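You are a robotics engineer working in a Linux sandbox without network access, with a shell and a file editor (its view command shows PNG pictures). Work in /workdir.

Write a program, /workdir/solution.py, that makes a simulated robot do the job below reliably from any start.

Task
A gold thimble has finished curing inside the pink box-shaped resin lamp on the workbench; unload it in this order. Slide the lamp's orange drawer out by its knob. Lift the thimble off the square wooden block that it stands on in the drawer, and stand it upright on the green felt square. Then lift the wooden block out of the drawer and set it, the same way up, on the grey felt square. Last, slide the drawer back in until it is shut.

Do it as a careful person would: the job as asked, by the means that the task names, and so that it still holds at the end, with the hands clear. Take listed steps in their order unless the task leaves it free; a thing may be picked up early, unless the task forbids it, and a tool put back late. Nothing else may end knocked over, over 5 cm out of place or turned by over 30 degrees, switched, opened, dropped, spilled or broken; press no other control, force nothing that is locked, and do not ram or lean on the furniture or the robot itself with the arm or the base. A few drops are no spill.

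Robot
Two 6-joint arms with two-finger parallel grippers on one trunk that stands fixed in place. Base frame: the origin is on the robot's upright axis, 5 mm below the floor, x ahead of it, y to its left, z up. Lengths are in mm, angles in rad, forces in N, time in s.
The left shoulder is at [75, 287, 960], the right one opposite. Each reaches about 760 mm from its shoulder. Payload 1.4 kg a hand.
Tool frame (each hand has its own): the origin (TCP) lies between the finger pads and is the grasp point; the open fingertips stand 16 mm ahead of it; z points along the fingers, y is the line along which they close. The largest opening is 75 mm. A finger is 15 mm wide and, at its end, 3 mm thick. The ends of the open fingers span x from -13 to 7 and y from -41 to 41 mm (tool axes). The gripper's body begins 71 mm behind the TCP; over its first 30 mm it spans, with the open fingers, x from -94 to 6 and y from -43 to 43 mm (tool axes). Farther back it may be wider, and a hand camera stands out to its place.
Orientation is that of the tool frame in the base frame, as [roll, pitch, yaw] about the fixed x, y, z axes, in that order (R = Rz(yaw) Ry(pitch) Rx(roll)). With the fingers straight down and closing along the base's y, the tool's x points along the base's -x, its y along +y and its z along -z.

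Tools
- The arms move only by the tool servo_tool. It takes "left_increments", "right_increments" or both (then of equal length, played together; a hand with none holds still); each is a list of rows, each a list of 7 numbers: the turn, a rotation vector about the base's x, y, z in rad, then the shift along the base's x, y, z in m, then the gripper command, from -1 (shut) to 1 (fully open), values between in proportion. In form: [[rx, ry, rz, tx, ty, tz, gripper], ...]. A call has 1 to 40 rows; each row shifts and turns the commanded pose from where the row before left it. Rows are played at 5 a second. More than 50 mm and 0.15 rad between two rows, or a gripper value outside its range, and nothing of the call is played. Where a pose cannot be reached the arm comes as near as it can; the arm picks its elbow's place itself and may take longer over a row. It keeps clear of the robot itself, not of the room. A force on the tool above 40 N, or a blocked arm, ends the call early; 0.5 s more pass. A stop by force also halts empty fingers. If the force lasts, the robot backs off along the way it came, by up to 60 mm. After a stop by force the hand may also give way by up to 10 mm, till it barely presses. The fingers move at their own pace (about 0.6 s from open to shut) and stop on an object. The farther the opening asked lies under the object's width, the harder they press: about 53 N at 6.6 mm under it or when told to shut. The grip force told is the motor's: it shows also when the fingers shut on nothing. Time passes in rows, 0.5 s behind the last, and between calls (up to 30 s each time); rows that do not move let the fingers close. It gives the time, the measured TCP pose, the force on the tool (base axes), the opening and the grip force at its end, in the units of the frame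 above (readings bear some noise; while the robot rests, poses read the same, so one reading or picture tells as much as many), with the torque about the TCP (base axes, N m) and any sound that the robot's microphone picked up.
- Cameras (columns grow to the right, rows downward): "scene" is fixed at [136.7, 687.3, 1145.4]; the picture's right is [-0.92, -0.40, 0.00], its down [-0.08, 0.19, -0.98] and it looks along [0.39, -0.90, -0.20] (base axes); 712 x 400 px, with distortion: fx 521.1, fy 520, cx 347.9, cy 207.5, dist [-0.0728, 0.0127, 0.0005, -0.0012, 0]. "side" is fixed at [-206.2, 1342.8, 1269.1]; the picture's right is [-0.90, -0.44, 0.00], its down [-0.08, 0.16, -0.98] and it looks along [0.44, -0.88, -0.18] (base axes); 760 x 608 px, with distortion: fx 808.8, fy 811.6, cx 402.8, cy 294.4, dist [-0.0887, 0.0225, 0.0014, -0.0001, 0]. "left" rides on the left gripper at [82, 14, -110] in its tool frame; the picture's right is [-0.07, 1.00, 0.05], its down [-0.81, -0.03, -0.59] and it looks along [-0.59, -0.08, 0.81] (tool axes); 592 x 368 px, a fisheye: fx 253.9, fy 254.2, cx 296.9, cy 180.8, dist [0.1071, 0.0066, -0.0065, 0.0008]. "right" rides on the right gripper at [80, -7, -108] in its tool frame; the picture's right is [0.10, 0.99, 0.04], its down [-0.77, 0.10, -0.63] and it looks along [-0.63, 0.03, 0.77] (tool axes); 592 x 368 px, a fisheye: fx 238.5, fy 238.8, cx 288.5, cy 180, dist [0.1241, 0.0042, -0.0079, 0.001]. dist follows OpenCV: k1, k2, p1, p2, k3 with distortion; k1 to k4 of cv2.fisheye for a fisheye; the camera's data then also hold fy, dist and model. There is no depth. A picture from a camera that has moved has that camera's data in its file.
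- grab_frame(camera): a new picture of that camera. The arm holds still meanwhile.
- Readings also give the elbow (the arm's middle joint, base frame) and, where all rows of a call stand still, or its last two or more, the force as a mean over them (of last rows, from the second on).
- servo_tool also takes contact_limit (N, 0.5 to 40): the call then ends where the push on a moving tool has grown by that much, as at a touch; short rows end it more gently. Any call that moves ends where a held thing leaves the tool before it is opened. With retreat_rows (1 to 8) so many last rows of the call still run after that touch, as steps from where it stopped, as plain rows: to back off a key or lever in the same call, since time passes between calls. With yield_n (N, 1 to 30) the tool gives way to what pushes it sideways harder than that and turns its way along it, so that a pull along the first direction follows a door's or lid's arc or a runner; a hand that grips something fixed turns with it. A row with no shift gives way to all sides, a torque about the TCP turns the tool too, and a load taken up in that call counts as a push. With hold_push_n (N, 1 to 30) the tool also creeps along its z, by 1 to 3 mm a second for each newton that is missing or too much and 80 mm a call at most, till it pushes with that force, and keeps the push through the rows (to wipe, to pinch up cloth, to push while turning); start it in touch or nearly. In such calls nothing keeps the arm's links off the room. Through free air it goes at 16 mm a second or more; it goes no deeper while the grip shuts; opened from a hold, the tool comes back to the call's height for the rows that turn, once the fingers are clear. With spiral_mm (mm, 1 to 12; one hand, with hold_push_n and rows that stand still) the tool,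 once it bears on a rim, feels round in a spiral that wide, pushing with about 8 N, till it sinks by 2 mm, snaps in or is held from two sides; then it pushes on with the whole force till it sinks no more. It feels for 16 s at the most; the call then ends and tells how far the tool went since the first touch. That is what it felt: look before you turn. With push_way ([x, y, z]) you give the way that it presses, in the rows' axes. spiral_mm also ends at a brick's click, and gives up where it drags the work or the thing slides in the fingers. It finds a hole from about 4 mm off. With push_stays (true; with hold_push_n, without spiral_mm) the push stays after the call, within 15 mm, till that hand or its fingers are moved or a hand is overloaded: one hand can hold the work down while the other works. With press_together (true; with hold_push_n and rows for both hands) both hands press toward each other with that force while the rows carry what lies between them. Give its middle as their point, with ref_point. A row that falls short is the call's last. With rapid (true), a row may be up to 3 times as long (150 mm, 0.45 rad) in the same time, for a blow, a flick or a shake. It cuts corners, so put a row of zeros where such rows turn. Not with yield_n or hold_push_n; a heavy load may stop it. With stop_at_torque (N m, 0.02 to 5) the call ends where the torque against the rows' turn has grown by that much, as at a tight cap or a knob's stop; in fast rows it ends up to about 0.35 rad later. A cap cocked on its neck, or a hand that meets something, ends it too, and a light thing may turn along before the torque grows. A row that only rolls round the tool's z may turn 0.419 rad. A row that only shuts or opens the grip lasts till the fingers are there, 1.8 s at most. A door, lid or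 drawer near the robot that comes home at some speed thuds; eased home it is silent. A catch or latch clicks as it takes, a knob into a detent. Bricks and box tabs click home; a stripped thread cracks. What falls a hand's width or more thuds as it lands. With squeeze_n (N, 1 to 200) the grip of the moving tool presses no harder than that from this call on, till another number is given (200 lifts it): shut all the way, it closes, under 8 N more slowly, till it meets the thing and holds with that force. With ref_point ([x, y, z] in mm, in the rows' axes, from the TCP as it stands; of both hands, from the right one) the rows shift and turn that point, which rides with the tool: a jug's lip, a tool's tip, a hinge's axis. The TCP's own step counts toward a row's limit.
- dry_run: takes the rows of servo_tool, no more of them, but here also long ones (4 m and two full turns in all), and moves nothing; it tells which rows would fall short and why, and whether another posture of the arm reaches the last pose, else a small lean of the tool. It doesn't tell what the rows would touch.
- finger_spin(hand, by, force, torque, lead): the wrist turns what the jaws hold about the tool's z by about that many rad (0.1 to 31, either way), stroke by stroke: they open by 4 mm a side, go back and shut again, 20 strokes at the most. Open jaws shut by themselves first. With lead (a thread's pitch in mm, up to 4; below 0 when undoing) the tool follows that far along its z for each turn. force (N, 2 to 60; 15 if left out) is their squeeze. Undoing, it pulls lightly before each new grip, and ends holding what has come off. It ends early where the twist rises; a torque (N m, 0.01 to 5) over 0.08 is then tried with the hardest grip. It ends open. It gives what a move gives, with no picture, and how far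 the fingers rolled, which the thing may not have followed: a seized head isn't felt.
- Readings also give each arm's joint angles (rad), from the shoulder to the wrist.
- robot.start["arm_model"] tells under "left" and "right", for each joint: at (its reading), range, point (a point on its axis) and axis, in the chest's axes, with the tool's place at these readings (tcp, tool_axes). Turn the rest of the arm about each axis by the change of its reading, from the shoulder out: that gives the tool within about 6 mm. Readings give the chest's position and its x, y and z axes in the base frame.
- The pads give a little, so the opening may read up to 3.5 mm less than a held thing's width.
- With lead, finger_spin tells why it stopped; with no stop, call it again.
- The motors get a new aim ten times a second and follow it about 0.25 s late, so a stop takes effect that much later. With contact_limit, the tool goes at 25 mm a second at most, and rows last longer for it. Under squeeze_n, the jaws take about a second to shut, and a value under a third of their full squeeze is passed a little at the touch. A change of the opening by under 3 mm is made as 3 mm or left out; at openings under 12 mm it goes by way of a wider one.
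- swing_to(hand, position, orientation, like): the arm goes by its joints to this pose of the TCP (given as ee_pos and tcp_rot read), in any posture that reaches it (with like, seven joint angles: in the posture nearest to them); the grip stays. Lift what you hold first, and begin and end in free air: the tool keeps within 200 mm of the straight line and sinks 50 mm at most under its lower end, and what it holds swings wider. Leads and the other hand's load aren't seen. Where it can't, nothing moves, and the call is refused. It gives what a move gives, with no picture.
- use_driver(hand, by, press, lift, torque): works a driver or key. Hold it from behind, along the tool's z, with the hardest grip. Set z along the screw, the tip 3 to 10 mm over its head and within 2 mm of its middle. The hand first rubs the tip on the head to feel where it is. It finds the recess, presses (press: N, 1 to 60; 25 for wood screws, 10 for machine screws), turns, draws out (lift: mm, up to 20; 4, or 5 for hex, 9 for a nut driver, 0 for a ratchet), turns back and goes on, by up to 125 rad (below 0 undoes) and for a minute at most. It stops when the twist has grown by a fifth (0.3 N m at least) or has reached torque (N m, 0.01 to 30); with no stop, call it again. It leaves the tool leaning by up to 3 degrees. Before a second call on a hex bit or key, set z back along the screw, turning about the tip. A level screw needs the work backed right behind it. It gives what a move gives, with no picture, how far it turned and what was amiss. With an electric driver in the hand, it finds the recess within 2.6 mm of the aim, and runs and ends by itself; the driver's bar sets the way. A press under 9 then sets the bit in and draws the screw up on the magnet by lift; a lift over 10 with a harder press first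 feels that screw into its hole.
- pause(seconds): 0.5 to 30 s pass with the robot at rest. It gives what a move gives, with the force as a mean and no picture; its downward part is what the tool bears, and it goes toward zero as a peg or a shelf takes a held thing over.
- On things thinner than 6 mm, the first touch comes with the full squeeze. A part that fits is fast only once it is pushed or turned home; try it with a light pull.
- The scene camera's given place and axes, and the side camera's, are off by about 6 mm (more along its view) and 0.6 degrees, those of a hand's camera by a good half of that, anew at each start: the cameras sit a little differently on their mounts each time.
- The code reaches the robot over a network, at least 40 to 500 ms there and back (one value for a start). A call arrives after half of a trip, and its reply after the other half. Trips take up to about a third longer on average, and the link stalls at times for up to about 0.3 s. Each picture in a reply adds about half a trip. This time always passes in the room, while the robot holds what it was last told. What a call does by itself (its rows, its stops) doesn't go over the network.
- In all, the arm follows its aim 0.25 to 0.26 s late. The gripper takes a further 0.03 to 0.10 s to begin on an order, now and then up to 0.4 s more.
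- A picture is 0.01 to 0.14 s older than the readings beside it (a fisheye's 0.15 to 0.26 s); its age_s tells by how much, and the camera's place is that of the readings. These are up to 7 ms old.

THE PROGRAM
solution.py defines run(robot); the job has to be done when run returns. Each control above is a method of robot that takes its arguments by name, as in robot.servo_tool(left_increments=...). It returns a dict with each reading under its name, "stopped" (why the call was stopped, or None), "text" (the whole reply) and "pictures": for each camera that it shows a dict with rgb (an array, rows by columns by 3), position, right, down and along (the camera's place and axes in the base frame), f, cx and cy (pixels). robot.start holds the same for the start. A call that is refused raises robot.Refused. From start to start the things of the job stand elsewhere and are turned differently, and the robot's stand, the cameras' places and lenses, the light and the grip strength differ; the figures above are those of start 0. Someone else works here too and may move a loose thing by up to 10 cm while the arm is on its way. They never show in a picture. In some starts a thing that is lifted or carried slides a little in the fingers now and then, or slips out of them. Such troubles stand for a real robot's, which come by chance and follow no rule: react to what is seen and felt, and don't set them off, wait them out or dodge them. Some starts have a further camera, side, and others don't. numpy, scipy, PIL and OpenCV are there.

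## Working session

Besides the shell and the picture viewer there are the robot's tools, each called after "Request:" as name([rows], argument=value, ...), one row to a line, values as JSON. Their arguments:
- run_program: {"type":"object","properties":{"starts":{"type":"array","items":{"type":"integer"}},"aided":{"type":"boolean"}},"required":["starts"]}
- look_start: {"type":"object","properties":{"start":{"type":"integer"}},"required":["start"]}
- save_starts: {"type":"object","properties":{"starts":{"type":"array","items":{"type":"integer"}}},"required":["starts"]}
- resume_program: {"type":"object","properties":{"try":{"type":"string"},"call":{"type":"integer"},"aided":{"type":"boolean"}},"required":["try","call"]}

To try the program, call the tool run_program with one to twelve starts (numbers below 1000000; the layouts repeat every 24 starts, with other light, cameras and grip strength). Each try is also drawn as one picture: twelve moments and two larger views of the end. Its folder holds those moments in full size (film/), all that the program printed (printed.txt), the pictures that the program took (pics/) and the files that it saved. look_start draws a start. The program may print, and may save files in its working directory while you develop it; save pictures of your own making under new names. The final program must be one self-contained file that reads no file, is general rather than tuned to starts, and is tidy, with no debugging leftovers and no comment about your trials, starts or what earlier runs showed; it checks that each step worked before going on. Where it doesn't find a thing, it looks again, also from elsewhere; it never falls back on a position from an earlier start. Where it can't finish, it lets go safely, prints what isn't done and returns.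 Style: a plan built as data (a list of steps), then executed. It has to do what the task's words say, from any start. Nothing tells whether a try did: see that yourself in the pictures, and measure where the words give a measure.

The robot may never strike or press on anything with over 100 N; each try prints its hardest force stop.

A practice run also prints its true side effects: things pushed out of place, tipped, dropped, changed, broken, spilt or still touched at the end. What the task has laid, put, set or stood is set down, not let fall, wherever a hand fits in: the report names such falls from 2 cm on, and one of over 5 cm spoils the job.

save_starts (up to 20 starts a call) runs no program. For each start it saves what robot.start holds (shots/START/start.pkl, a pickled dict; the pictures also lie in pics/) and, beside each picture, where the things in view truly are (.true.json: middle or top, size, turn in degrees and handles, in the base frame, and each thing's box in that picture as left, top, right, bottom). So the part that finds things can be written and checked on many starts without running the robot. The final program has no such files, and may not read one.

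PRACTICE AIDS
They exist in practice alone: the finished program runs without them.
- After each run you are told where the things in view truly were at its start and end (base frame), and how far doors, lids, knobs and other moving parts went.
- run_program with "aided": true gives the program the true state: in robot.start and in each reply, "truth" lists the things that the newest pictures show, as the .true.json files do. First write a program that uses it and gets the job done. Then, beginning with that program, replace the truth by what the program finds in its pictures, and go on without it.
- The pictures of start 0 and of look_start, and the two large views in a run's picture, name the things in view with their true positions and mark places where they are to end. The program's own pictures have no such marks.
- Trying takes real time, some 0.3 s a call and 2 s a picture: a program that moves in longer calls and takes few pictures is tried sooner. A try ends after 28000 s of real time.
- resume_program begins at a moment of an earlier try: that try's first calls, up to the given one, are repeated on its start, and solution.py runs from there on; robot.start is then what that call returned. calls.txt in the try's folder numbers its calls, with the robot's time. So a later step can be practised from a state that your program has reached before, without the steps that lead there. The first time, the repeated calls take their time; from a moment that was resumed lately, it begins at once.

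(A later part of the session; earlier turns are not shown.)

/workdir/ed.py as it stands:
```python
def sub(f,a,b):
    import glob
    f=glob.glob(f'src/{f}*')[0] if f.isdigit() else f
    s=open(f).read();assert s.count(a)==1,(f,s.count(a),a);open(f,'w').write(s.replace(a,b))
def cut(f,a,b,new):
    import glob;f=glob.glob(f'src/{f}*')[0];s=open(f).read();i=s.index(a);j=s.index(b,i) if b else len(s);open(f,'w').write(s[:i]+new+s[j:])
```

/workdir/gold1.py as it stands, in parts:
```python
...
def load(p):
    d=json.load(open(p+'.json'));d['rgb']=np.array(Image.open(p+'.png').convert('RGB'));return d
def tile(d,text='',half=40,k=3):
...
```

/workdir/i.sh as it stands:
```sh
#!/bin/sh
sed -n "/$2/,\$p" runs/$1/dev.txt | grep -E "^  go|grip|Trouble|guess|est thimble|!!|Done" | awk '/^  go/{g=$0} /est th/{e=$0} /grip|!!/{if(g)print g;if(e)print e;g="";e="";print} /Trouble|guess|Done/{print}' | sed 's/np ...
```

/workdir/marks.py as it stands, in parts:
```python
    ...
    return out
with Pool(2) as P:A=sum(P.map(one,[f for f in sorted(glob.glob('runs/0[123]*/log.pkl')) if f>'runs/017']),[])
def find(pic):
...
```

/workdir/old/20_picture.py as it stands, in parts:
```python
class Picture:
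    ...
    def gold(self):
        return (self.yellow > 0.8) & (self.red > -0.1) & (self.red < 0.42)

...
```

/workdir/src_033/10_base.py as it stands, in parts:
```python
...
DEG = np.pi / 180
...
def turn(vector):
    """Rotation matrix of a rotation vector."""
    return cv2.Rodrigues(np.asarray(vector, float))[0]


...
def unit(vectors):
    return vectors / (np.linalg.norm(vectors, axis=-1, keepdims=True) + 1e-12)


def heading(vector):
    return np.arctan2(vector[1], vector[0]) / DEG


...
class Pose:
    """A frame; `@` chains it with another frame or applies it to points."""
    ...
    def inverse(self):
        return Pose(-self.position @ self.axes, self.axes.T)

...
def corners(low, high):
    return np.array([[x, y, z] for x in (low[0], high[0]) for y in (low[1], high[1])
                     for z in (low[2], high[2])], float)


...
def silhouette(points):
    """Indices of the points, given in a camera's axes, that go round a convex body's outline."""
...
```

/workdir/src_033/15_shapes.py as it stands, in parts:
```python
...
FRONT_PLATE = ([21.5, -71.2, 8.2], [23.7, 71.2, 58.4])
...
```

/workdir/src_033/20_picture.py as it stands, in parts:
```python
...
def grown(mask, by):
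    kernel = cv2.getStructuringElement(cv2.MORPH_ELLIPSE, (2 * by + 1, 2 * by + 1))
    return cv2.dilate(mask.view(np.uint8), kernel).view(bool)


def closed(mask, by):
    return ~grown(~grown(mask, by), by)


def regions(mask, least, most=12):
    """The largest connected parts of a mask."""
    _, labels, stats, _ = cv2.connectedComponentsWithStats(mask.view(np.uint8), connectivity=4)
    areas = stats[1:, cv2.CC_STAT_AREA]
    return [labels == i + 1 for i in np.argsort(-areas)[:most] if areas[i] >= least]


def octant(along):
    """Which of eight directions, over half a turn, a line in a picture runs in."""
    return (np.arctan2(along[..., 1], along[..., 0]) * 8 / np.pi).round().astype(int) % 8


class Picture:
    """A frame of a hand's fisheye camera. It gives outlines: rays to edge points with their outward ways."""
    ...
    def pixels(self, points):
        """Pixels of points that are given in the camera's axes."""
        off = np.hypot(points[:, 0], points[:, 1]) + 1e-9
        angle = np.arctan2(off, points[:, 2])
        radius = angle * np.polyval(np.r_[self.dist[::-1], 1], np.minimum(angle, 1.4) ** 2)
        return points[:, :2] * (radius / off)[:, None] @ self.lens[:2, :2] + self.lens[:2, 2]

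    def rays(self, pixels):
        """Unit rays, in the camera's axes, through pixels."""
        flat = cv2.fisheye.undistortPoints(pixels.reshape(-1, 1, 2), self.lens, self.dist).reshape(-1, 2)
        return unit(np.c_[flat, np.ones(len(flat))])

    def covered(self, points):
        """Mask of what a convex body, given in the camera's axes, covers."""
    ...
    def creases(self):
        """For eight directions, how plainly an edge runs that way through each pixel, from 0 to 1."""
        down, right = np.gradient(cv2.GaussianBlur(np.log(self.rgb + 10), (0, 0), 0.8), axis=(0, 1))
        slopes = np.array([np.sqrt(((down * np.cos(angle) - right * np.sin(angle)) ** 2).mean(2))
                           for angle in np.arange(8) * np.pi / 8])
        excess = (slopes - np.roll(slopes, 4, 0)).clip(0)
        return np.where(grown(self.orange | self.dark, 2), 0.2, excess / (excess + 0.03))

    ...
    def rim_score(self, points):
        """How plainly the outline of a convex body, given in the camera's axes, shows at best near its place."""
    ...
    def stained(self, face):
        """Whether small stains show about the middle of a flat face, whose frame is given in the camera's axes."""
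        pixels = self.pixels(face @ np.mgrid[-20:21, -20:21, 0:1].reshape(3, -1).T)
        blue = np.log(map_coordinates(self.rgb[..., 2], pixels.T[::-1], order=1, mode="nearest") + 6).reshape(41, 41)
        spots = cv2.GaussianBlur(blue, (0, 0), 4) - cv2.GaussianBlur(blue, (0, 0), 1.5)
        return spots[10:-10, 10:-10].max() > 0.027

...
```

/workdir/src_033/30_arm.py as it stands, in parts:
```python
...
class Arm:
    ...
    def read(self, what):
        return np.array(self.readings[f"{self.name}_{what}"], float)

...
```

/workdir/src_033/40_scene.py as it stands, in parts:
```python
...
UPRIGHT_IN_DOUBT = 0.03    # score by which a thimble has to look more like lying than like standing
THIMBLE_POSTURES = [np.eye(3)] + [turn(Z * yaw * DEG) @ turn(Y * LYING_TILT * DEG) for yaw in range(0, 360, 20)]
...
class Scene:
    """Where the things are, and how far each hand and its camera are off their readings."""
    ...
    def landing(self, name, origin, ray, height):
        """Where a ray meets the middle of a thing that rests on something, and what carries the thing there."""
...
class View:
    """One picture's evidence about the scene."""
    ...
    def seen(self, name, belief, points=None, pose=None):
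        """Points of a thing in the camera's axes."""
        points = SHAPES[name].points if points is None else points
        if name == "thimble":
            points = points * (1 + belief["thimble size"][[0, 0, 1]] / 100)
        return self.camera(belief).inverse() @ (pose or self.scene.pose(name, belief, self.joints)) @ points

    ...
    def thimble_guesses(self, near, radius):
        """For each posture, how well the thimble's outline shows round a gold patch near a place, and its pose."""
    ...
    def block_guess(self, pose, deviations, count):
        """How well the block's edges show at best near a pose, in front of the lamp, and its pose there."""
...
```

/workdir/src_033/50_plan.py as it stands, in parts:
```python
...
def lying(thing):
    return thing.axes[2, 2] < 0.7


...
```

Request:
run_program(starts=[1013,1015,1016,1017], aided=true)

```text
start 1013: the program ran to its end; ended at 399 s after 260 calls; force stops 0; side effects: thimble tipped; print block was dragged, not carried; picture: runs/034_start1013/film.png
truly, at the start (base frame, mm): resin lamp tray middle [728.0, 92.0, 873.0], slid to 0.0 (shut 0.0, open 105.0); felt patch middle [485.0, -178.0, 857.0], turned 113.0 degrees; felt patch middle [466.0, 180.0, 857.0], turned -18.0 degrees; resin pendant middle [440.0, 86.0, 858.0], turned -65.0 degrees; resin pendant middle [464.0, 25.0, 858.0], turned -98.0 degrees; felt flower middle [444.0, 279.0, 857.0], turned -80.0 degrees; wooden tag middle [402.0, 387.0, 857.0], turned -29.0 degrees; tape cassette middle [563.0, -256.0, 862.0], turned -30.0 degrees; chipboard tag middle [487.0, -355.0, 856.0], turned -84.0 degrees; glue gun dock power switch middle [642.0, 273.0, 879.0], turned to -10.0 degrees (shut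 -10.0, open 10.0)
truly, at the end (base frame, mm): resin lamp tray middle [624.0, 80.0, 873.0], slid to 103.8 (shut 0.0, open 105.0); thimble middle [567.0, -141.0, 862.0], turned -111.0 degrees; felt patch middle [485.0, -178.0, 857.0], turned 113.0 degrees; printing block middle [630.0, 81.0, 879.0], turned -84.0 degrees; felt patch middle [466.0, 180.0, 857.0], turned -18.0 degrees; felt flower middle [444.0, 279.0, 857.0], turned -80.0 degrees; wooden tag middle [402.0, 387.0, 857.0], turned -29.0 degrees; chipboard tag middle [487.0, -355.0, 856.0], turned -84.0 degrees; resin pendant middle [440.0, 86.0, 858.0], turned -65.0 degrees; tape cassette middle [563.0, -256.0, 862.0], turned -30.0 degrees; resin pendant middle [464.0, 25.0, 858.0], turned -98.0 degrees; glue gun dock power switch middle [642.0, 273.0, 879.0], turned to -10.0 degrees (shut -10.0, open 10.0); rubber stamp middle [629.0, -330.0, 889.0], turned -90.0 degrees; glue gun trigger middle [689.0, 309.0, 954.0], slid to -0.0 (shut 0.0, open 9.0); glue gun middle [713.0, 311.0, 943.0], turned -83.0 degrees; glue gun dock middle [684.0, 308.0, 874.0], turned -83.0 degrees
truly, parts that move: resin lamp tray slides from 0 (shut) to 105 (open) mm: 0 at the start, 0 to 103.8 on the way, 103.8 at the end; glue gun dock power switch turns from -10 (shut) to 10 (open) degrees: -10 at the start, -10 to -10 on the way, -10 at the end; glue gun trigger slides from 0 (shut) to 9 (open) mm: -0 at the start, -0 to -0 on the way, -0 at the end; resin lamp start key slides from 0 (shut) to 3 (open) mm: -0 at the start, -0 to -0 on the way, -0 at the end; label printer print key slides from 0 (shut) to 3 (open) mm: -0 at the start, -0 to -0 on the way, -0 at the end; label printer text key slides from 0 (shut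) to 3 (open) mm: -0 at the start, -0 to -0 on the way, -0 at the end; label printer lid turns from 0 (shut) to 100 (open) degrees: -0 at the start, -0 to -0 on the way, -0 at the end

start 1015: the program ran to its end; ended at 301 s after 216 calls; force stops 0; side effects: none; picture: runs/034_start1015/film.png
truly, at the start (base frame, mm): resin lamp tray middle [724.0, 45.0, 873.0], slid to 0.0 (shut 0.0, open 105.0); felt patch middle [451.0, -162.0, 857.0], turned -108.0 degrees; printing block middle [730.0, 45.0, 879.0], turned -89.0 degrees; felt patch middle [508.0, 184.0, 857.0], turned 177.0 degrees; resin pendant middle [447.0, 65.0, 857.0], turned -125.0 degrees; felt flower middle [443.0, 260.0, 856.0], turned -88.0 degrees; resin pendant middle [460.0, -3.0, 857.0], turned -137.0 degrees; wooden tag middle [429.0, 304.0, 856.0], turned -83.0 degrees; tape cassette middle [587.0, -283.0, 862.0], turned -115.0 degrees; chipboard tag middle [463.0, -413.0, 855.0], turned -100.0 degrees; glue gun dock power switch middle [657.0, 234.0, 878.0], turned to -10.0 degrees (shut -10.0, open 10.0); label printer text key middle [692.0, -141.0, 905.0], slid to -0.0 (shut 0.0, open 3.0); label printer print key middle [693.0, -211.0, 905.0], slid to -0.0 (shut 0.0, open 3.0); rubber stamp middle [573.0, -428.0, 889.0], turned -141.0 degrees; glue gun trigger middle [707.0, 264.0, 953.0], slid to -0.0 (shut 0.0, open 9.0); resin lamp start key middle [721.0, -6.0, 945.0], slid to -0.0 (shut 0.0, open 3.0)
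truly, at the end (base frame, mm): resin lamp tray middle [728.0, 44.0, 873.0], slid to 0.0 (shut 0.0, open 105.0); thimble middle [447.0, -162.0, 871.0], turned -179.0 degrees; felt patch middle [452.0, -161.0, 857.0], turned -108.0 degrees; printing block middle [507.0, 182.0, 871.0], turned -104.0 degrees; felt patch middle [508.0, 184.0, 857.0], turned 177.0 degrees; felt flower middle [443.0, 260.0, 856.0], turned -88.0 degrees; wooden tag middle [429.0, 304.0, 856.0], turned -83.0 degrees; resin pendant middle [447.0, 65.0, 857.0], turned -125.0 degrees; tape cassette middle [587.0, -283.0, 862.0], turned -115.0 degrees; chipboard tag middle [463.0, -413.0, 855.0], turned -100.0 degrees; resin pendant middle [460.0, -3.0, 857.0], turned -137.0 degrees; rubber stamp middle [573.0, -428.0, 889.0], turned -141.0 degrees; glue gun dock power switch middle [657.0, 234.0, 878.0], turned to -10.0 degrees (shut -10.0, open 10.0); label printer print key middle [693.0, -211.0, 905.0], slid to -0.0 (shut 0.0, open 3.0); glue gun trigger middle [707.0, 264.0, 953.0], slid to -0.0 (shut 0.0, open 9.0); label printer text key middle [692.0, -141.0, 905.0], slid to -0.0 (shut 0.0, open 3.0)
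truly, parts that move: resin lamp tray slides from 0 (shut) to 105 (open) mm: 0 at the start, 0 to 100.2 on the way, 0 at the end; glue gun dock power switch turns from -10 (shut) to 10 (open) degrees: -10 at the start, -10 to -10 on the way, -10 at the end; label printer text key slides from 0 (shut) to 3 (open) mm: -0 at the start, -0 to -0 on the way, -0 at the end; label printer print key slides from 0 (shut) to 3 (open) mm: -0 at the start, -0 to -0 on the way, -0 at the end; glue gun trigger slides from 0 (shut) to 9 (open) mm: -0 at the start, -0 to -0 on the way, -0 at the end; resin lamp start key slides from 0 (shut) to 3 (open) mm: -0 at the start, -0 to -0 on the way, -0 at the end; embosser crank turns from 0 (shut) to 1080 (open) degrees: 0 at the start, 0 to 0 on the way, 0 at the end; label printer lid turns from 0 (shut) to 100 (open) degrees: -0 at the start, -0 to -0 on the way, -0 at the end

start 1016: the program ran to its end; ended at 380 s after 226 calls; force stops 0; side effects: none; picture: runs/034_start1016/film.png
truly, at the start (base frame, mm): resin lamp tray middle [715.0, 20.0, 885.0], slid to 0.0 (shut 0.0, open 105.0); thimble middle [721.0, 20.0, 915.0], turned -84.0 degrees; felt patch middle [472.0, -150.0, 869.0], turned 79.0 degrees; printing block middle [721.0, 20.0, 891.0], turned -84.0 degrees; felt patch middle [510.0, 247.0, 869.0], turned -102.0 degrees; felt flower middle [414.0, 205.0, 869.0], turned -85.0 degrees; resin pendant middle [432.0, 21.0, 870.0], turned -111.0 degrees; resin pendant middle [448.0, -44.0, 870.0], turned -30.0 degrees; wooden tag middle [410.0, 363.0, 869.0], turned -86.0 degrees; glue gun dock power switch middle [631.0, 202.0, 891.0], turned to -10.0 degrees (shut -10.0, open 10.0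); glue gun trigger middle [678.0, 237.0, 966.0], slid to -0.0 (shut 0.0, open 9.0); chipboard tag middle [493.0, -400.0, 868.0], turned -26.0 degrees; glue gun dock middle [673.0, 237.0, 886.0], turned -84.0 degrees; glue gun middle [702.0, 240.0, 955.0], turned -84.0 degrees; tape cassette middle [571.0, -368.0, 874.0], turned -116.0 degrees; leather patch middle [381.0, 568.0, 868.0], turned -84.0 degrees
truly, at the end (base frame, mm): resin lamp tray middle [715.0, 20.0, 885.0], slid to 0.0 (shut 0.0, open 105.0); thimble middle [471.0, -150.0, 884.0], turned -140.0 degrees; felt patch middle [473.0, -150.0, 869.0], turned 79.0 degrees; printing block middle [509.0, 248.0, 884.0], turned -97.0 degrees; felt patch middle [510.0, 247.0, 869.0], turned -102.0 degrees; felt flower middle [414.0, 205.0, 869.0], turned -85.0 degrees; wooden tag middle [410.0, 363.0, 869.0], turned -86.0 degrees; resin pendant middle [448.0, -44.0, 870.0], turned -30.0 degrees; chipboard tag middle [493.0, -400.0, 868.0], turned -26.0 degrees; resin pendant middle [432.0, 21.0, 870.0], turned -111.0 degrees; tape cassette middle [571.0, -368.0, 874.0], turned -116.0 degrees; glue gun dock power switch middle [631.0, 202.0, 891.0], turned to -10.0 degrees (shut -10.0, open 10.0); glue gun trigger middle [678.0, 237.0, 966.0], slid to -0.0 (shut 0.0, open 9.0); glue gun middle [702.0, 240.0, 955.0], turned -84.0 degrees; glue gun dock middle [673.0, 237.0, 886.0], turned -84.0 degrees; label printer text key middle [700.0, -168.0, 918.0], slid to -0.0 (shut 0.0, open 3.0)
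truly, parts that move: resin lamp tray slides from 0 (shut) to 105 (open) mm: 0 at the start, 0 to 103.6 on the way, 0 at the end; glue gun dock power switch turns from -10 (shut) to 10 (open) degrees: -10 at the start, -10 to -10 on the way, -10 at the end; glue gun trigger slides from 0 (shut) to 9 (open) mm: -0 at the start, -0 to -0 on the way, -0 at the end; embosser crank turns from 0 (shut) to 1080 (open) degrees: 0 at the start, 0 to 0 on the way, 0 at the end; label printer print key slides from 0 (shut) to 3 (open) mm: -0 at the start, -0 to -0 on the way, -0 at the end; resin lamp start key slides from 0 (shut) to 3 (open) mm: -0 at the start, -0 to -0 on the way, -0 at the end; label printer text key slides from 0 (shut) to 3 (open) mm: -0 at the start, -0 to -0 on the way, -0 at the end; embosser roller turns from 0 (shut) to 360 (open) degrees: 0 at the start, 0 to 0 on the way, 0 at the end

start 1017: the program ran to its end; ended at 248 s after 188 calls; force stops 0; side effects: thimble tipped; print block was dragged, not carried; picture: runs/034_start1017/film.png
truly, at the start (base frame, mm): resin lamp tray middle [715.0, -46.0, 887.0], slid to 0.0 (shut 0.0, open 105.0); felt patch middle [538.0, -86.0, 870.0], turned 142.0 degrees; printing block middle [721.0, -46.0, 893.0], turned -91.0 degrees; felt patch middle [438.0, 94.0, 870.0], turned 89.0 degrees; resin pendant middle [427.0, -86.0, 871.0], turned -37.0 degrees; wooden tag middle [460.0, 293.0, 870.0], turned -100.0 degrees; felt flower middle [441.0, 192.0, 870.0], turned -87.0 degrees; resin pendant middle [432.0, -13.0, 871.0], turned -128.0 degrees; tape cassette middle [515.0, -327.0, 876.0], turned -109.0 degrees; leather patch middle [455.0, 540.0, 870.0], turned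 -91.0 degrees; embosser crank middle [590.0, 527.0, 926.0], turned to 0.0 degrees (shut 0.0, open 1080.0); label printer text key middle [677.0, -230.0, 919.0], slid to -0.0 (shut 0.0, open 3.0); leather patch middle [457.0, 630.0, 870.0], turned -91.0 degrees; chipboard tag middle [461.0, -486.0, 869.0], turned -75.0 degrees; glue gun dock power switch middle [655.0, 146.0, 892.0], turned to -10.0 degrees (shut -10.0, open 10.0); resin lamp start key middle [710.0, -96.0, 959.0], slid to -0.0 (shut 0.0, open 3.0)
truly, at the end (base frame, mm): resin lamp tray middle [612.0, -44.0, 887.0], slid to 103.1 (shut 0.0, open 105.0); thimble middle [580.0, -69.0, 891.0], turned -49.0 degrees; felt patch middle [538.0, -86.0, 870.0], turned 142.0 degrees; printing block middle [621.0, -43.0, 893.0], turned -89.0 degrees; felt patch middle [438.0, 94.0, 870.0], turned 89.0 degrees; felt flower middle [441.0, 192.0, 870.0], turned -87.0 degrees; wooden tag middle [460.0, 293.0, 870.0], turned -100.0 degrees; tape cassette middle [515.0, -327.0, 876.0], turned -109.0 degrees; resin pendant middle [427.0, -86.0, 871.0], turned -37.0 degrees; resin pendant middle [432.0, -13.0, 871.0], turned -128.0 degrees; chipboard tag middle [461.0, -486.0, 869.0], turned -75.0 degrees; label printer text key middle [677.0, -230.0, 919.0], slid to -0.0 (shut 0.0, open 3.0); label printer print key middle [675.0, -300.0, 919.0], slid to -0.0 (shut 0.0, open 3.0); glue gun dock power switch middle [655.0, 146.0, 892.0], turned to -10.0 degrees (shut -10.0, open 10.0); glue gun trigger middle [706.0, 174.0, 967.0], slid to -0.0 (shut 0.0, open 9.0); leather patch middle [455.0, 540.0, 870.0], turned -91.0 degrees
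truly, parts that move: resin lamp tray slides from 0 (shut) to 105 (open) mm: 0 at the start, 0 to 103.1 on the way, 103.1 at the end; embosser crank turns from 0 (shut) to 1080 (open) degrees: 0 at the start, 0 to 0 on the way, 0 at the end; label printer text key slides from 0 (shut) to 3 (open) mm: -0 at the start, -0 to -0 on the way, -0 at the end; glue gun dock power switch turns from -10 (shut) to 10 (open) degrees: -10 at the start, -10 to -10 on the way, -10 at the end; resin lamp start key slides from 0 (shut) to 3 (open) mm: -0 at the start, -0 to -0 on the way, -0 at the end; glue gun trigger slides from 0 (shut) to 9 (open) mm: -0 at the start, -0 to -0 on the way, -0 at the end; label printer print key slides from 0 (shut) to 3 (open) mm: -0 at the start, -0 to -0 on the way, -0 at the end
```

```bash
cd /workdir && ./i.sh 034_start1013 DROPPED | head -34; echo; ./i.sh 034_start1017 DROPPED | head -12; echo; ./i.sh 034_start1015 DROPPED | grep -E "^T|Done: st|grip . .0"; ./i.sh 034_start1016 DROPPED | grep -E "^T|Done: st|grip . .0"
```

```text
T: DROPPED ON PURPOSE 19/26
 go r t84 [ 384. -232. 1051.] pitch 32 yaw 35 err [ 0.3 1.1 -2.7] F [-4.4 -1.4 -4.1] w 75.0
 grip l (0,) None 1.3 moved [ 0.8 -1.1 -1.2]
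 grip l ((19.0),) None 0.1 moved [ 0. 0.2 -1.2]
 guess thimble 0 0.45 up 0.45 [ 562.2 -150.6 0. ]
 guess thimble 0 0.00 up 0.00 None
 guess thimble 0 0.00 up 0.00 None
 guess thimble 18 0.44 up 0.40 [ 552.7 -147. 11. ]
 guess thimble 0 0.45 up 0.45 [ 563.8 -149.2 0. ]
 guess thimble 0 0.00 up 0.00 None
 guess thimble 16 0.77 up 0.57 [ 551.9 -134.2 11. ]
 guess thimble 0 0.44 up 0.44 [ 564.3 -149.3 0. ]
 guess thimble 0 0.00 up 0.00 None
 guess thimble 0 0.00 up 0.00 None
 guess thimble 16 0.73 up 0.60 [ 552.5 -135.1 11. ]
 guess thimble 0 0.43 up 0.43 [ 564.8 -149.5 0. ]
 guess thimble 0 0.00 up 0.00 None
 guess thimble 0 0.00 up 0.00 None
T: the thimble is not to be found
 guess thimble 0 0.00 up 0.00 None
 guess thimble 0 0.00 up 0.00 None
 guess thimble 0 0.00 up 0.00 None
 guess thimble 16 0.78 up 0.59 [ 551.6 -135.5 11. ]
 guess thimble 0 0.44 up 0.44 [ 564.7 -150. 0. ]
 guess thimble 0 0.00 up 0.00 None
 guess thimble 0 0.00 up 0.00 None
 guess thimble 18 0.69 up 0.60 [ 547.3 -140.8 11. ]
 guess thimble 0 0.42 up 0.42 [ 563.2 -149.6 0. ]
 guess thimble 0 0.00 up 0.00 None
 guess thimble 0 0.00 up 0.00 None
T: the thimble is not to be found
 guess thimble 0 0.00 up 0.00 None
 guess thimble 0 0.00 up 0.00 None
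 guess thimble 0 0.00 up 0.00 None

T: DROPPED ON PURPOSE 5/11
 grip r (0,) None 8.5 moved [ 0.1 -0.1 0. ]
 grip r ((19.0),) None 0.1 moved [0. 0. 0.]
 guess thimble 0 0.00 up 0.00 None
 guess thimble 0 0.00 up 0.00 None
 guess thimble 0 0.00 up 0.00 None
 guess thimble 0 0.00 up 0.00 None
 guess thimble 0 0.00 up 0.00 None
 guess thimble 0 0.00 up 0.00 None
 guess thimble 0 0.00 up 0.00 None
T: the thimble is not to be found
 guess thimble 0 0.00 up 0.00 None

T: DROPPED ON PURPOSE 9/25
 grip r (0,) None 42.9 moved [ 0.5 -0.1 0.2]
 grip r (0,) None 16.3 moved [0.8 0. 0.2]
T: the thimble does not stand on the green felt
 grip r (0,) None 17.3 moved [ 0.2 1.2 -0.2]
Done: stand the thimble on the green felt
 grip l (0,) None 26.6 moved [ 0.2 -0.3 -1.4]
 grip r (0,) None 29.6 moved [0.3 1.5 0.5]
T: DROPPED ON PURPOSE 8/21
 grip r (0,) None 6.2 moved [ 0.6 -0.6 0.3]
 grip r (0,) None 17.1 moved [1.7 1.3 0.1]
Done: stand the thimble on the green felt
 grip l (0,) None 29.1 moved [ 0.1 0.4 -0.3]
T: stopped in row 7 (left hand): the held thing left the tool; the commanded pose is now the measured one
 grip l (0,) None 39.1 moved [ 0. -0.1 0. ]
 grip l (0,) None 30.3 moved [-0.6 -0.7 -1.5]
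T: stopped in row 4 (left hand): the held thing left the tool; the commanded pose is now the measured one
 grip l (0,) None 39.4 moved [0. 0. 0.]
 grip l (0,) None 29.4 moved [ 0.5 -0.4 -2.6]
 grip r (0,) None 33.7 moved [ 0. -0.2 -0.4]
```

```bash
cd /workdir && sed -n '/DROPPED/,$p' runs/034_start1013/dev.txt | grep -E "^  L|guess" | cut -c1-40 | awk '/^  L/{l=$1" "$2} /guess/{print l,$3,$4}' | head -14 | tr '\n' ';'; echo;  sed -n '/DROPPED/,$p' runs/034_start1017/dev.txt | grep -E "^  L|guess" | cut -c1-40 | awk '/^  L/{l=$1" "$2} /guess/{print l,$3,$4}' | head -7 | tr '\n' ';'
```

```text
L25 r 0 0.45;L26 r 0 0.00;L27 l 0 0.00;L28 r 18 0.44;L29 r 0 0.45;L30 r 0 0.00;L31 l 16 0.77;L32 r 0 0.44;L33 r 0 0.00;L34 r 0 0.00;L35 l 16 0.73;L36 r 0 0.43;L37 r 0 0.00;L38 r 0 0.00;
L25 r 0 0.00;L26 l 0 0.00;L27 r 0 0.00;L28 l 0 0.00;L29 r 0 0.00;L30 l 0 0.00;L31 r 0 0.00;
```

```bash
cd /workdir && python3 - <<'E'
import sys,glob,pickle
for f in sorted(glob.glob('src/[1-4]*.py')):exec(compile(open(f).read(),f,'exec'))
T=[]
for r,I in(('034_start1013',(25,26,31)),('034_start1017',(25,27,29))):
    L=pickle.load(open(f'runs/{r}/log.pkl','rb'))[1]
    for i in I:
        d=L[i][1];P=Picture(d,Pose());A=np.ascontiguousarray(d['rgb']).copy()
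        cv2.drawContours(A,cv2.findContours(grown(P.gold,1).astype(np.uint8),cv2.RETR_LIST,1)[0],-1,(255,0,255),1);T.append(A[::-1,::-1])
cv2.imwrite('m.png',np.vstack([np.hstack(T[:3]),np.hstack(T[3:])])[...,::-1])
E
```

```text
(no output)
```

View /workdir/m.png

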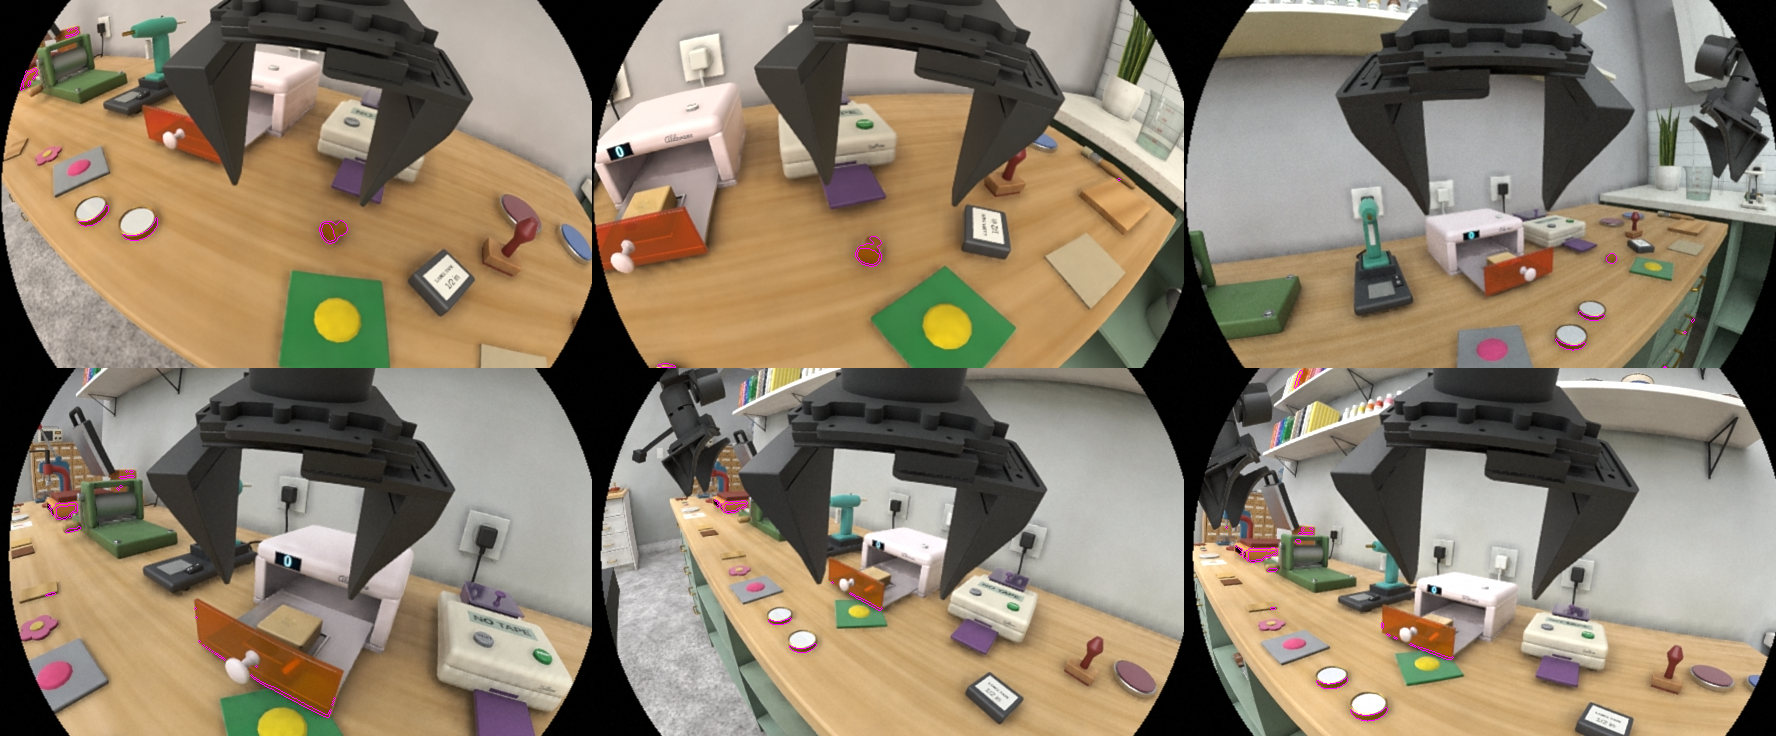

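```bash
cd /workdir && python3 - <<'E'
from ed import sub, cut
cut('20','    def rim_score(','    def stained(','''    def best_rim(self, points):
        """How plainly a convex body's outline shows at best near its place, and the shift in pixels to there."""
        loop = self.pixels(points[silhouette(points)])
        way = np.linalg.norm(loop - np.roll(loop, 1, 0), axis=1).cumsum()
        rim = np.array([np.interp(np.arange(36) * way[-1] / 36, way, values, period=way[-1]) for values in loop.T]).T
        shifts = np.mgrid[-13:14, -13:14].reshape(2, -1).T * way[-1] / 180
        columns, rows = (rim + shifts[:, None]).transpose(2, 0, 1)
        directions = np.tile(octant(np.roll(rim, -1, 0) - np.roll(rim, 1, 0)), (len(shifts), 1))
        scores = map_coordinates(self.creases, [directions, rows, columns], order=1).mean(1)
        return scores.max(), shifts[scores.argmax()]

''')
cut('40','    def thimble_guesses(','    def block_guess(','''    def thimble_guesses(self, near, radius):
        """For each posture, how well the thimble's outline shows round a gold patch near a place, and its pose."""
        scene, picture, camera = self.scene, self.picture, self.camera(self.scene.belief)

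        def posed(pixel, axes):
            middle = scene.landing("thimble", camera.position, camera.axes @ picture.rays(pixel)[0], 9.5)[0]
            return Pose(middle - 9.5 * axes[:, 2], axes)

        def guess(pixel, axes):
            score, shift = picture.best_rim(self.seen("thimble", scene.belief, pose=posed(pixel, axes)))
            pose = posed(pixel + shift, axes)
            return score + UPRIGHT_IN_DOUBT * (not lying(pose)), pose

        patches = [[(0, None)] * len(THIMBLE_POSTURES)]
        for region in regions(closed(picture.gold, 3), 40):
            pixel = np.argwhere(region).mean(0)[::-1].copy()
            upright = posed(pixel, np.eye(3))
            if np.linalg.norm(upright.position - near) < 3 * radius:
                cover = picture.covered(self.seen("thimble", scene.belief, pose=upright))
                if (cover & region).sum() > 0.25 * (cover | region).sum():
                    patches.append([guess(pixel, axes) for axes in THIMBLE_POSTURES])
        return max(patches, key=lambda guesses: max(score for score, _ in guesses))

''')
sub('50','''def lying(thing):
    return thing.axes[2, 2] < 0.7


''','')
sub('10','''def path(poses, stride):''','''def lying(pose):
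    return pose.axes[2, 2] < 0.7


def path(poses, stride):''')
E
cat > po5.py <<'E'
# real thimble_guesses on logged looks
import sys,glob,pickle,types
for f in sorted(glob.glob('src/[1-4]*.py')):exec(compile(open(f).read(),f,'exec'))
np.set_printoptions(linewidth=200,suppress=True,precision=2)
def view(data,cam,E,car,size):
    S=Scene.__new__(Scene);S.carrier=car;S.belief={'thimble size':size};S.pose=lambda n,*a:Pose(*E[n])
    V=View.__new__(View);V.scene=S;V.picture=Picture(data,Pose());V.camera=lambda b:Pose(*cam);return V
if __name__=='__main__':
  _,L,S=pickle.load(open('runs/034_start1013/log.pkl','rb'))
  for i in(25,26,27,28,29,30,31,34,35):
    cp,ca,E,car,sz=S['cams'][i];g=view(L[i][1],(cp,ca),E,car,sz).thimble_guesses(np.array([560,-145,860]),50);k=np.argmax([s for s,_ in g]);print(i,k,'%.2f %.2f'%(g[k][0],g[0][0]),g[k][1] and g[k][1].position)
  del L,S
  D=pickle.load(open('/tmp/ds.pkl','rb'))+pickle.load(open('/tmp/ds2.pkl','rb'));R=[]
  for o in D:
    far=(np.array([5e3,0,865]),np.eye(3));E=o.get('E') or {'block':far,'drawer':far,'grey felt':far,'green felt':(np.array([470,-148,865.]),turn(Z*136*DEG)),'bench':(Z*865,np.eye(3))}
    V=view(o['data'],o['cam'],E,o.get('car',{}),o['size']);g=V.thimble_guesses(o['mid'],50);s=np.array([x for x,_ in g]);v=o['mid']-o['cam'][0];p=g[s.argmax()][1]
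    R.append(dict(run=o['run'],i=o['i'],tilt=o['tilt'],s=s,err=np.linalg.norm(p@(Z*9.5)-o['mid']) if p else -1,dist=np.linalg.norm(v),elev=np.arcsin(-unit(v)[2])/DEG,az=heading(v),px=V.picture.pixels((Pose(*o['cam']).inverse()@o['mid'])[None])[0]))
  D=R;i=0
  print('far off',[(o['run'],o['i'],int(o['err']),round(float(o['s'].max()),2)) for o in D if o['err']>25 and o['s'].max()>.37])
  while i<len(D)-2:
    t=D[i:i+3]
    if all(o['run']==t[0]['run'] and o['elev']>38 and 150<o['dist']<230 for o in t) and abs(t[1]['az']-t[2]['az'])>40 and t[2]['i']-t[0]['i']<=5:
        s=[o['s'] for o in t];m=np.mean(s,0)
        print(f"t{t[0]['tilt']} {m.max():.2f} {m[0]-m[1:].max():+.2f} y{m[1:].argmax()*20}",end='; ');i+=3
    else:i+=1
  c=lambda o:abs(o['px'][0]-296)<70 and 40<o['px'][1]<140;print()
  for lab,g in(('rel',lambda o:o['dist']<172 and 20<o['elev']<45),('down',lambda o:172<o['dist']<230 and o['elev']>=42)):
    for up in(1,0):
        m=np.array(sorted(o['s'][0]-o['s'][1:].max() for o in D if c(o) and g(o) and o['s'].max()>0 and (o['tilt']<30)==up))
        print(lab,up,len(m),m[:10] if up else m[-10:])
E
time python3 po5.py
```

```text
25 0 0.45 0.45 [ 559.9  -152.63  856.68]
26 0 0.38 0.38 [ 562.61 -149.32  857.34]
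27 0 0.00 0.00 None
28 18 0.44 0.38 [ 551.58 -149.89  868.49]
29 0 0.45 0.45 [ 561.42 -151.04  857.43]
30 0 0.00 0.00 None
31 16 0.77 0.57 [ 554.94 -137.59  868.36]
34 9 0.43 0.37 [ 565.46 -154.09  868.92]
35 16 0.73 0.60 [ 552.9  -136.4   869.22]
far off []
t99 0.68 -0.23 y300; t99 0.64 -0.12 y320; t99 0.64 -0.17 y280; t99 0.73 -0.20 y260; t99 0.67 -0.07 y260; t99 0.72 -0.24 y260; t99 0.66 -0.04 y260; t99 0.66 -0.20 y100; t99 0.70 -0.19 y320; t99 0.60 -0.13 y320; t99 0.68 -0.18 y320; t99 0.69 -0.19 y320; t99 0.63 -0.08 y20; t99 0.72 -0.02 y20; t99 0.64 -0.04 y20; t0 0.69 +0.14 y40; t0 0.70 +0.17 y160; t0 0.75 +0.20 y80; t99 0.69 -0.09 y200; t99 0.68 -0.09 y200; t99 0.66 -0.11 y200; 
rel 1 67 [-0.    0.    0.02  0.02  0.03  0.04  0.04  0.04  0.05  0.05]
rel 0 7 [-0.17 -0.15 -0.14 -0.13 -0.09 -0.08 -0.04]
down 1 35 [-0.03  0.01  0.01  0.02  0.02  0.02  0.02  0.02  0.03  0.03]
down 0 51 [-0.05 -0.01 -0.01 -0.01 -0.    0.01  0.01  0.01  0.01  0.04]
real	0m49.205s
user	0m45.303s
sys	0m4.585s
```

```bash
cd /workdir && cat > /tmp/z.py <<'E'
import sys;sys.path.insert(0,'.')
from po5 import *
_,L,S=pickle.load(open('runs/034_start1013/log.pkl','rb'));T=[]
for i in(25,26,28,34):
    cp,ca,E,car,sz=S['cams'][i];V=view(L[i][1],(cp,ca),E,car,sz);g=V.thimble_guesses(np.array([560,-145,860]),50);P=V.picture
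    pts=V.seen('thimble',V.scene.belief,pose=g[17][1]);px=P.pixels(pts[silhouette(pts)]);m=px.mean(0);K=240;k=5
    M=np.array([[-k,0,K/2+m[0]*k],[0,-k,K/2+m[1]*k]]);w=lambda a:cv2.warpAffine(np.ascontiguousarray(a).astype(np.uint8),M,(K,K),flags=0)
    A=w(L[i][1]['rgb']);cv2.polylines(A,[(px@M[:,:2].T+M[:,2]).astype(np.int32)],True,(255,255,255))
    T.append(np.vstack([A,w(np.dstack([P.orange,P.gold,P.dark])*255),w(np.dstack([P.creases.max(0)]*3)*255)]))
print(sz);cv2.imwrite('m.png',np.hstack(T)[...,::-1])
E
python3 /tmp/z.py
```

```text
[ 4.05 -2.05]
```

View /workdir/m.png

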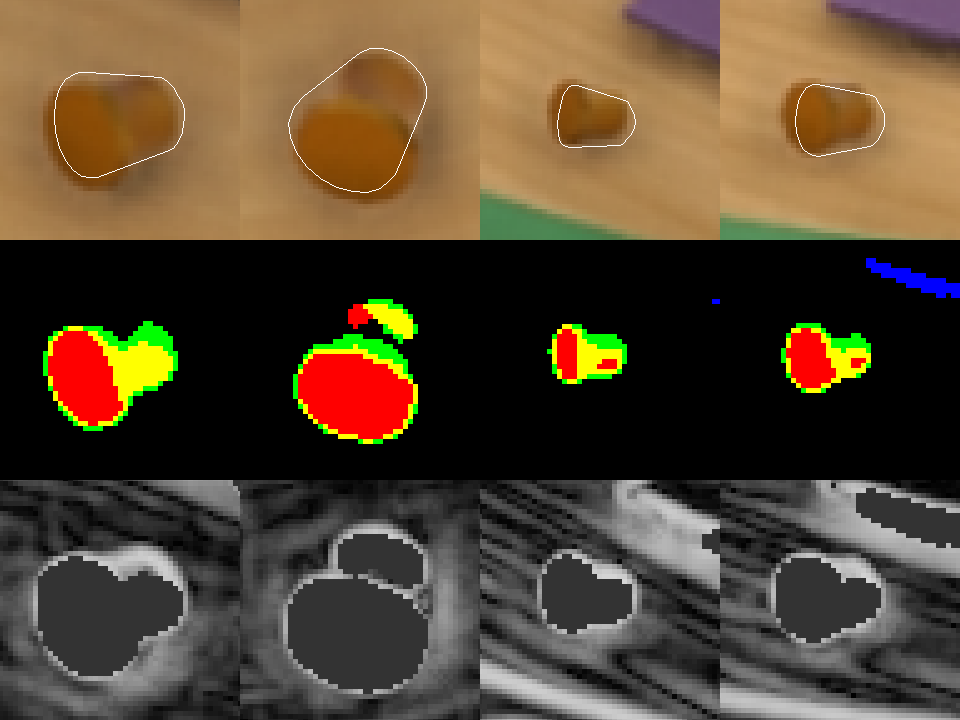

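```bash
cd /workdir && cat > /tmp/o.py <<'E'
import sys;sys.path.insert(0,'.')
from po5 import *
from multiprocessing import Pool
def one(p):
    try:C,L,S=pickle.load(open(p,'rb'))
    except Exception:return []
    if 'cams' not in S or len(S['cams'][0])<5:return []
    R=[]
    for i in range(0,len(L),3):
        cp,ca,E,car,sz=S['cams'][i];P=Picture(L[i][1],Pose());dr=grown(P.covered(Pose(cp,ca).inverse()@Pose(*E['drawer'])@corners(*FRONT_PLATE)),3)
        for r in regions(P.orange,30,6):
            R.append((dr[r].mean()>0.7,round(float(np.percentile(P.red[r],90)),2),round(float(np.median(P.yellow[r])),2),int(r.sum()),round(float(P.gold[grown(r,1)].mean()),2),p[5:-8].replace('start',''),i))
    return R
with Pool(2) as P:R=sum(P.map(one,sorted(glob.glob('runs/0[123]*/log.pkl')),1),[])
pickle.dump(R,open('/tmp/o.pkl','wb'))
d=sorted(r[1:] for r in R if r[0] and r[3]>200);print(len(d),d[:14])
d=sorted(r[1:] for r in R if r[0] and r[3]<=200);print(len(d),d[:6])
d=sorted(r[1:] for r in R if not r[0] and r[2]>1.2 and r[4]>.15 and r[1]<.9);print(len(d),d[-25:])
E
time python3 /tmp/o.py
```

```text
1824 [(0.53, 0.46, 1211, 0.0, '032_3002', 45), (0.53, 0.59, 2488, 0.16, '034_1016', 27), (0.54, 0.45, 1601, 0.0, '032_3002', 54), (0.55, 0.32, 434, 0.0, '019_209', 39), (0.55, 0.53, 1341, 0.03, '016_34', 45), (0.55, 0.54, 290, 0.02, '018_1', 30), (0.56, 0.47, 1240, 0.02, '023_240', 45), (0.56, 0.89, 923, 0.02, '023_240', 0), (0.56, 1.05, 857, 0.02, '024_3', 0), (0.57, 0.5, 2427, 0.0, '032_3000', 30), (0.57, 0.5, 3994, 0.0, '033_3002', 30), (0.57, 0.64, 4209, 0.0, '018_6', 45), (0.57, 0.69, 2868, 0.42, '022_209', 45), (0.57, 0.88, 8659, 0.03, '023_240', 3)]
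63 [(0.4, 0.56, 155, 0.66, '018_17', 30), (0.42, 0.52, 41, 0.3, '031_3000', 45), (0.43, 0.39, 52, 0.0, '016_17', 45), (0.46, 0.5, 36, 0.19, '024_261', 51), (0.46, 0.73, 38, 0.59, '027_1034', 21), (0.47, 0.49, 58, 0.16, '019_201', 45)]
370 [(0.52, 1.48, 152, 0.57, '023_261', 60), (0.52, 1.49, 367, 0.4, '034_1013', 69), (0.52, 1.53, 323, 0.44, '034_1013', 54), (0.52, 1.53, 326, 0.46, '034_1013', 81), (0.52, 1.62, 1911, 0.36, '024_261', 57), (0.53, 1.41, 374, 0.45, '034_1013', 72), (0.53, 1.44, 371, 0.45, '034_1013', 36), (0.53, 1.46, 167, 0.46, '032_3004', 51), (0.53, 1.56, 172, 0.5, '023_261', 24), (0.53, 1.66, 2455, 0.29, '023_261', 60), (0.53, 1.67, 2429, 0.27, '023_261', 30), (0.53, 1.68, 254, 0.23, '032_3004', 66), (0.53, 1.76, 4468, 0.28, '024_261', 15), (0.53, 1.8, 363, 0.23, '034_1013', 63), (0.53, 1.81, 388, 0.23, '034_1013', 30), (0.53, 1.85, 439, 0.22, '032_3004', 66), (0.54, 1.4, 119, 0.33, '032_3004', 60), (0.54, 1.42, 456, 0.22, '032_3004', 84), (0.54, 1.68, 475, 0.34, '034_1013', 33), (0.54, 1.72, 305, 0.47, '022_20', 51), (0.55, 1.8, 2444, 0.29, '023_261', 24), (0.55, 1.85, 371, 0.44, '021_20', 15), (0.55, 1.89, 430, 0.44, '022_20', 15), (0.56, 1.86, 408, 0.44, '020_20', 15), (0.59, 1.21, 56, 0.63, '021_209', 15)]
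real	0m21.378s
user	0m38.584s
sys	0m2.651s
```

```bash
cd /workdir && python3 - <<'E'
import pickle,numpy as np
R=pickle.load(open('/tmp/o.pkl','rb'))
f=lambda r:round(r[2]/r[1],2)
print(sorted([(f(r),)+r[1:4] for r in R if r[0] and r[1]<0.66])[-14:])
print(np.percentile([f(r) for r in R if not r[0] and r[4]>.15 and r[1]<.6 and r[3]>100 and r[2]>.9],[0,5,25,50]))
print(sorted([r[1:4] for r in R if r[0] and r[2]>1.15])[:10])
E
```

```text
[(1.71, 0.59, 1.01, 768), (1.71, 0.62, 1.06, 6968), (1.73, 0.6, 1.04, 13623), (1.77, 0.61, 1.08, 763), (1.77, 0.65, 1.15, 8991), (1.79, 0.63, 1.13, 9513), (1.8, 0.61, 1.1, 910), (1.87, 0.61, 1.14, 11164), (1.88, 0.56, 1.05, 857), (1.9, 0.63, 1.2, 6776), (1.9, 0.63, 1.2, 10455), (1.97, 0.6, 1.18, 674), (1.97, 0.62, 1.22, 660), (2.07, 0.59, 1.22, 591)]
[1.58   2.055  2.5475 3.    ]
[(0.59, 1.22, 591), (0.6, 1.18, 674), (0.62, 1.22, 660), (0.63, 1.2, 6776), (0.63, 1.2, 10455), (0.66, 1.27, 1397), (0.67, 1.17, 20597), (0.67, 1.18, 8734), (0.67, 1.27, 1372), (0.68, 1.22, 7162)]
```

```bash
cd /workdir && python3 - <<'E'
from ed import sub, cut
sub('20','''        return np.where(grown(self.orange | self.dark, 2), 0.2, excess / (excess + 0.03))
''','''        return excess / (excess + 0.03)
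''')
sub('20','''        strengths = self.creases[directions, rows[:, :60], columns[:, :60]].reshape(-1, 12, 5).mean(2)
''','''        edges, hidden = (rows[:, :60], columns[:, :60]), grown(self.orange | self.dark, 2)
        strengths = np.where(hidden[edges], 0.2, self.creases[(directions, *edges)]).reshape(-1, 12, 5).mean(2)
''')
E
time python3 po5.py
```

```text
25 18 0.78 0.54 [ 552.52 -144.92  867.67]
26 18 0.68 0.66 [ 553.18 -143.96  868.32]
27 0 0.00 0.00 None
28 17 0.83 0.49 [ 552.56 -142.98  868.49]
29 18 0.80 0.53 [ 553.48 -144.38  868.42]
30 0 0.00 0.00 None
31 16 0.77 0.57 [ 554.94 -137.59  868.36]
34 18 0.84 0.45 [ 552.96 -144.89  868.92]
35 16 0.80 0.68 [ 554.02 -137.74  869.22]
far off [('016_start132', 26, 155, 0.75)]
t99 0.75 -0.31 y300; t99 0.78 -0.21 y320; t99 0.70 -0.23 y280; t99 0.74 -0.22 y260; t99 0.67 -0.07 y260; t99 0.73 -0.25 y260; t99 0.70 -0.05 y260; t99 0.73 -0.27 y100; t99 0.70 -0.19 y320; t99 0.60 -0.13 y320; t99 0.69 -0.19 y320; t99 0.70 -0.20 y320; t99 0.68 -0.10 y20; t99 0.72 -0.02 y20; t99 0.71 -0.06 y20; t0 0.86 +0.23 y20; t0 0.70 +0.17 y160; t0 0.75 +0.20 y80; t99 0.71 -0.11 y200; t99 0.69 -0.08 y200; t99 0.71 -0.10 y200; 
rel 1 67 [-0.31 -0.01  0.05  0.05  0.05  0.06  0.06  0.06  0.06  0.07]
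rel 0 7 [-0.2  -0.16 -0.16 -0.15 -0.12 -0.09 -0.08]
down 1 35 [0.01 0.02 0.02 0.02 0.03 0.03 0.03 0.04 0.04 0.04]
down 0 51 [-0.08 -0.02 -0.01 -0.01 -0.    0.01  0.01  0.03  0.06  0.06]
real	0m51.892s
user	0m47.998s
sys	0m4.373s
```

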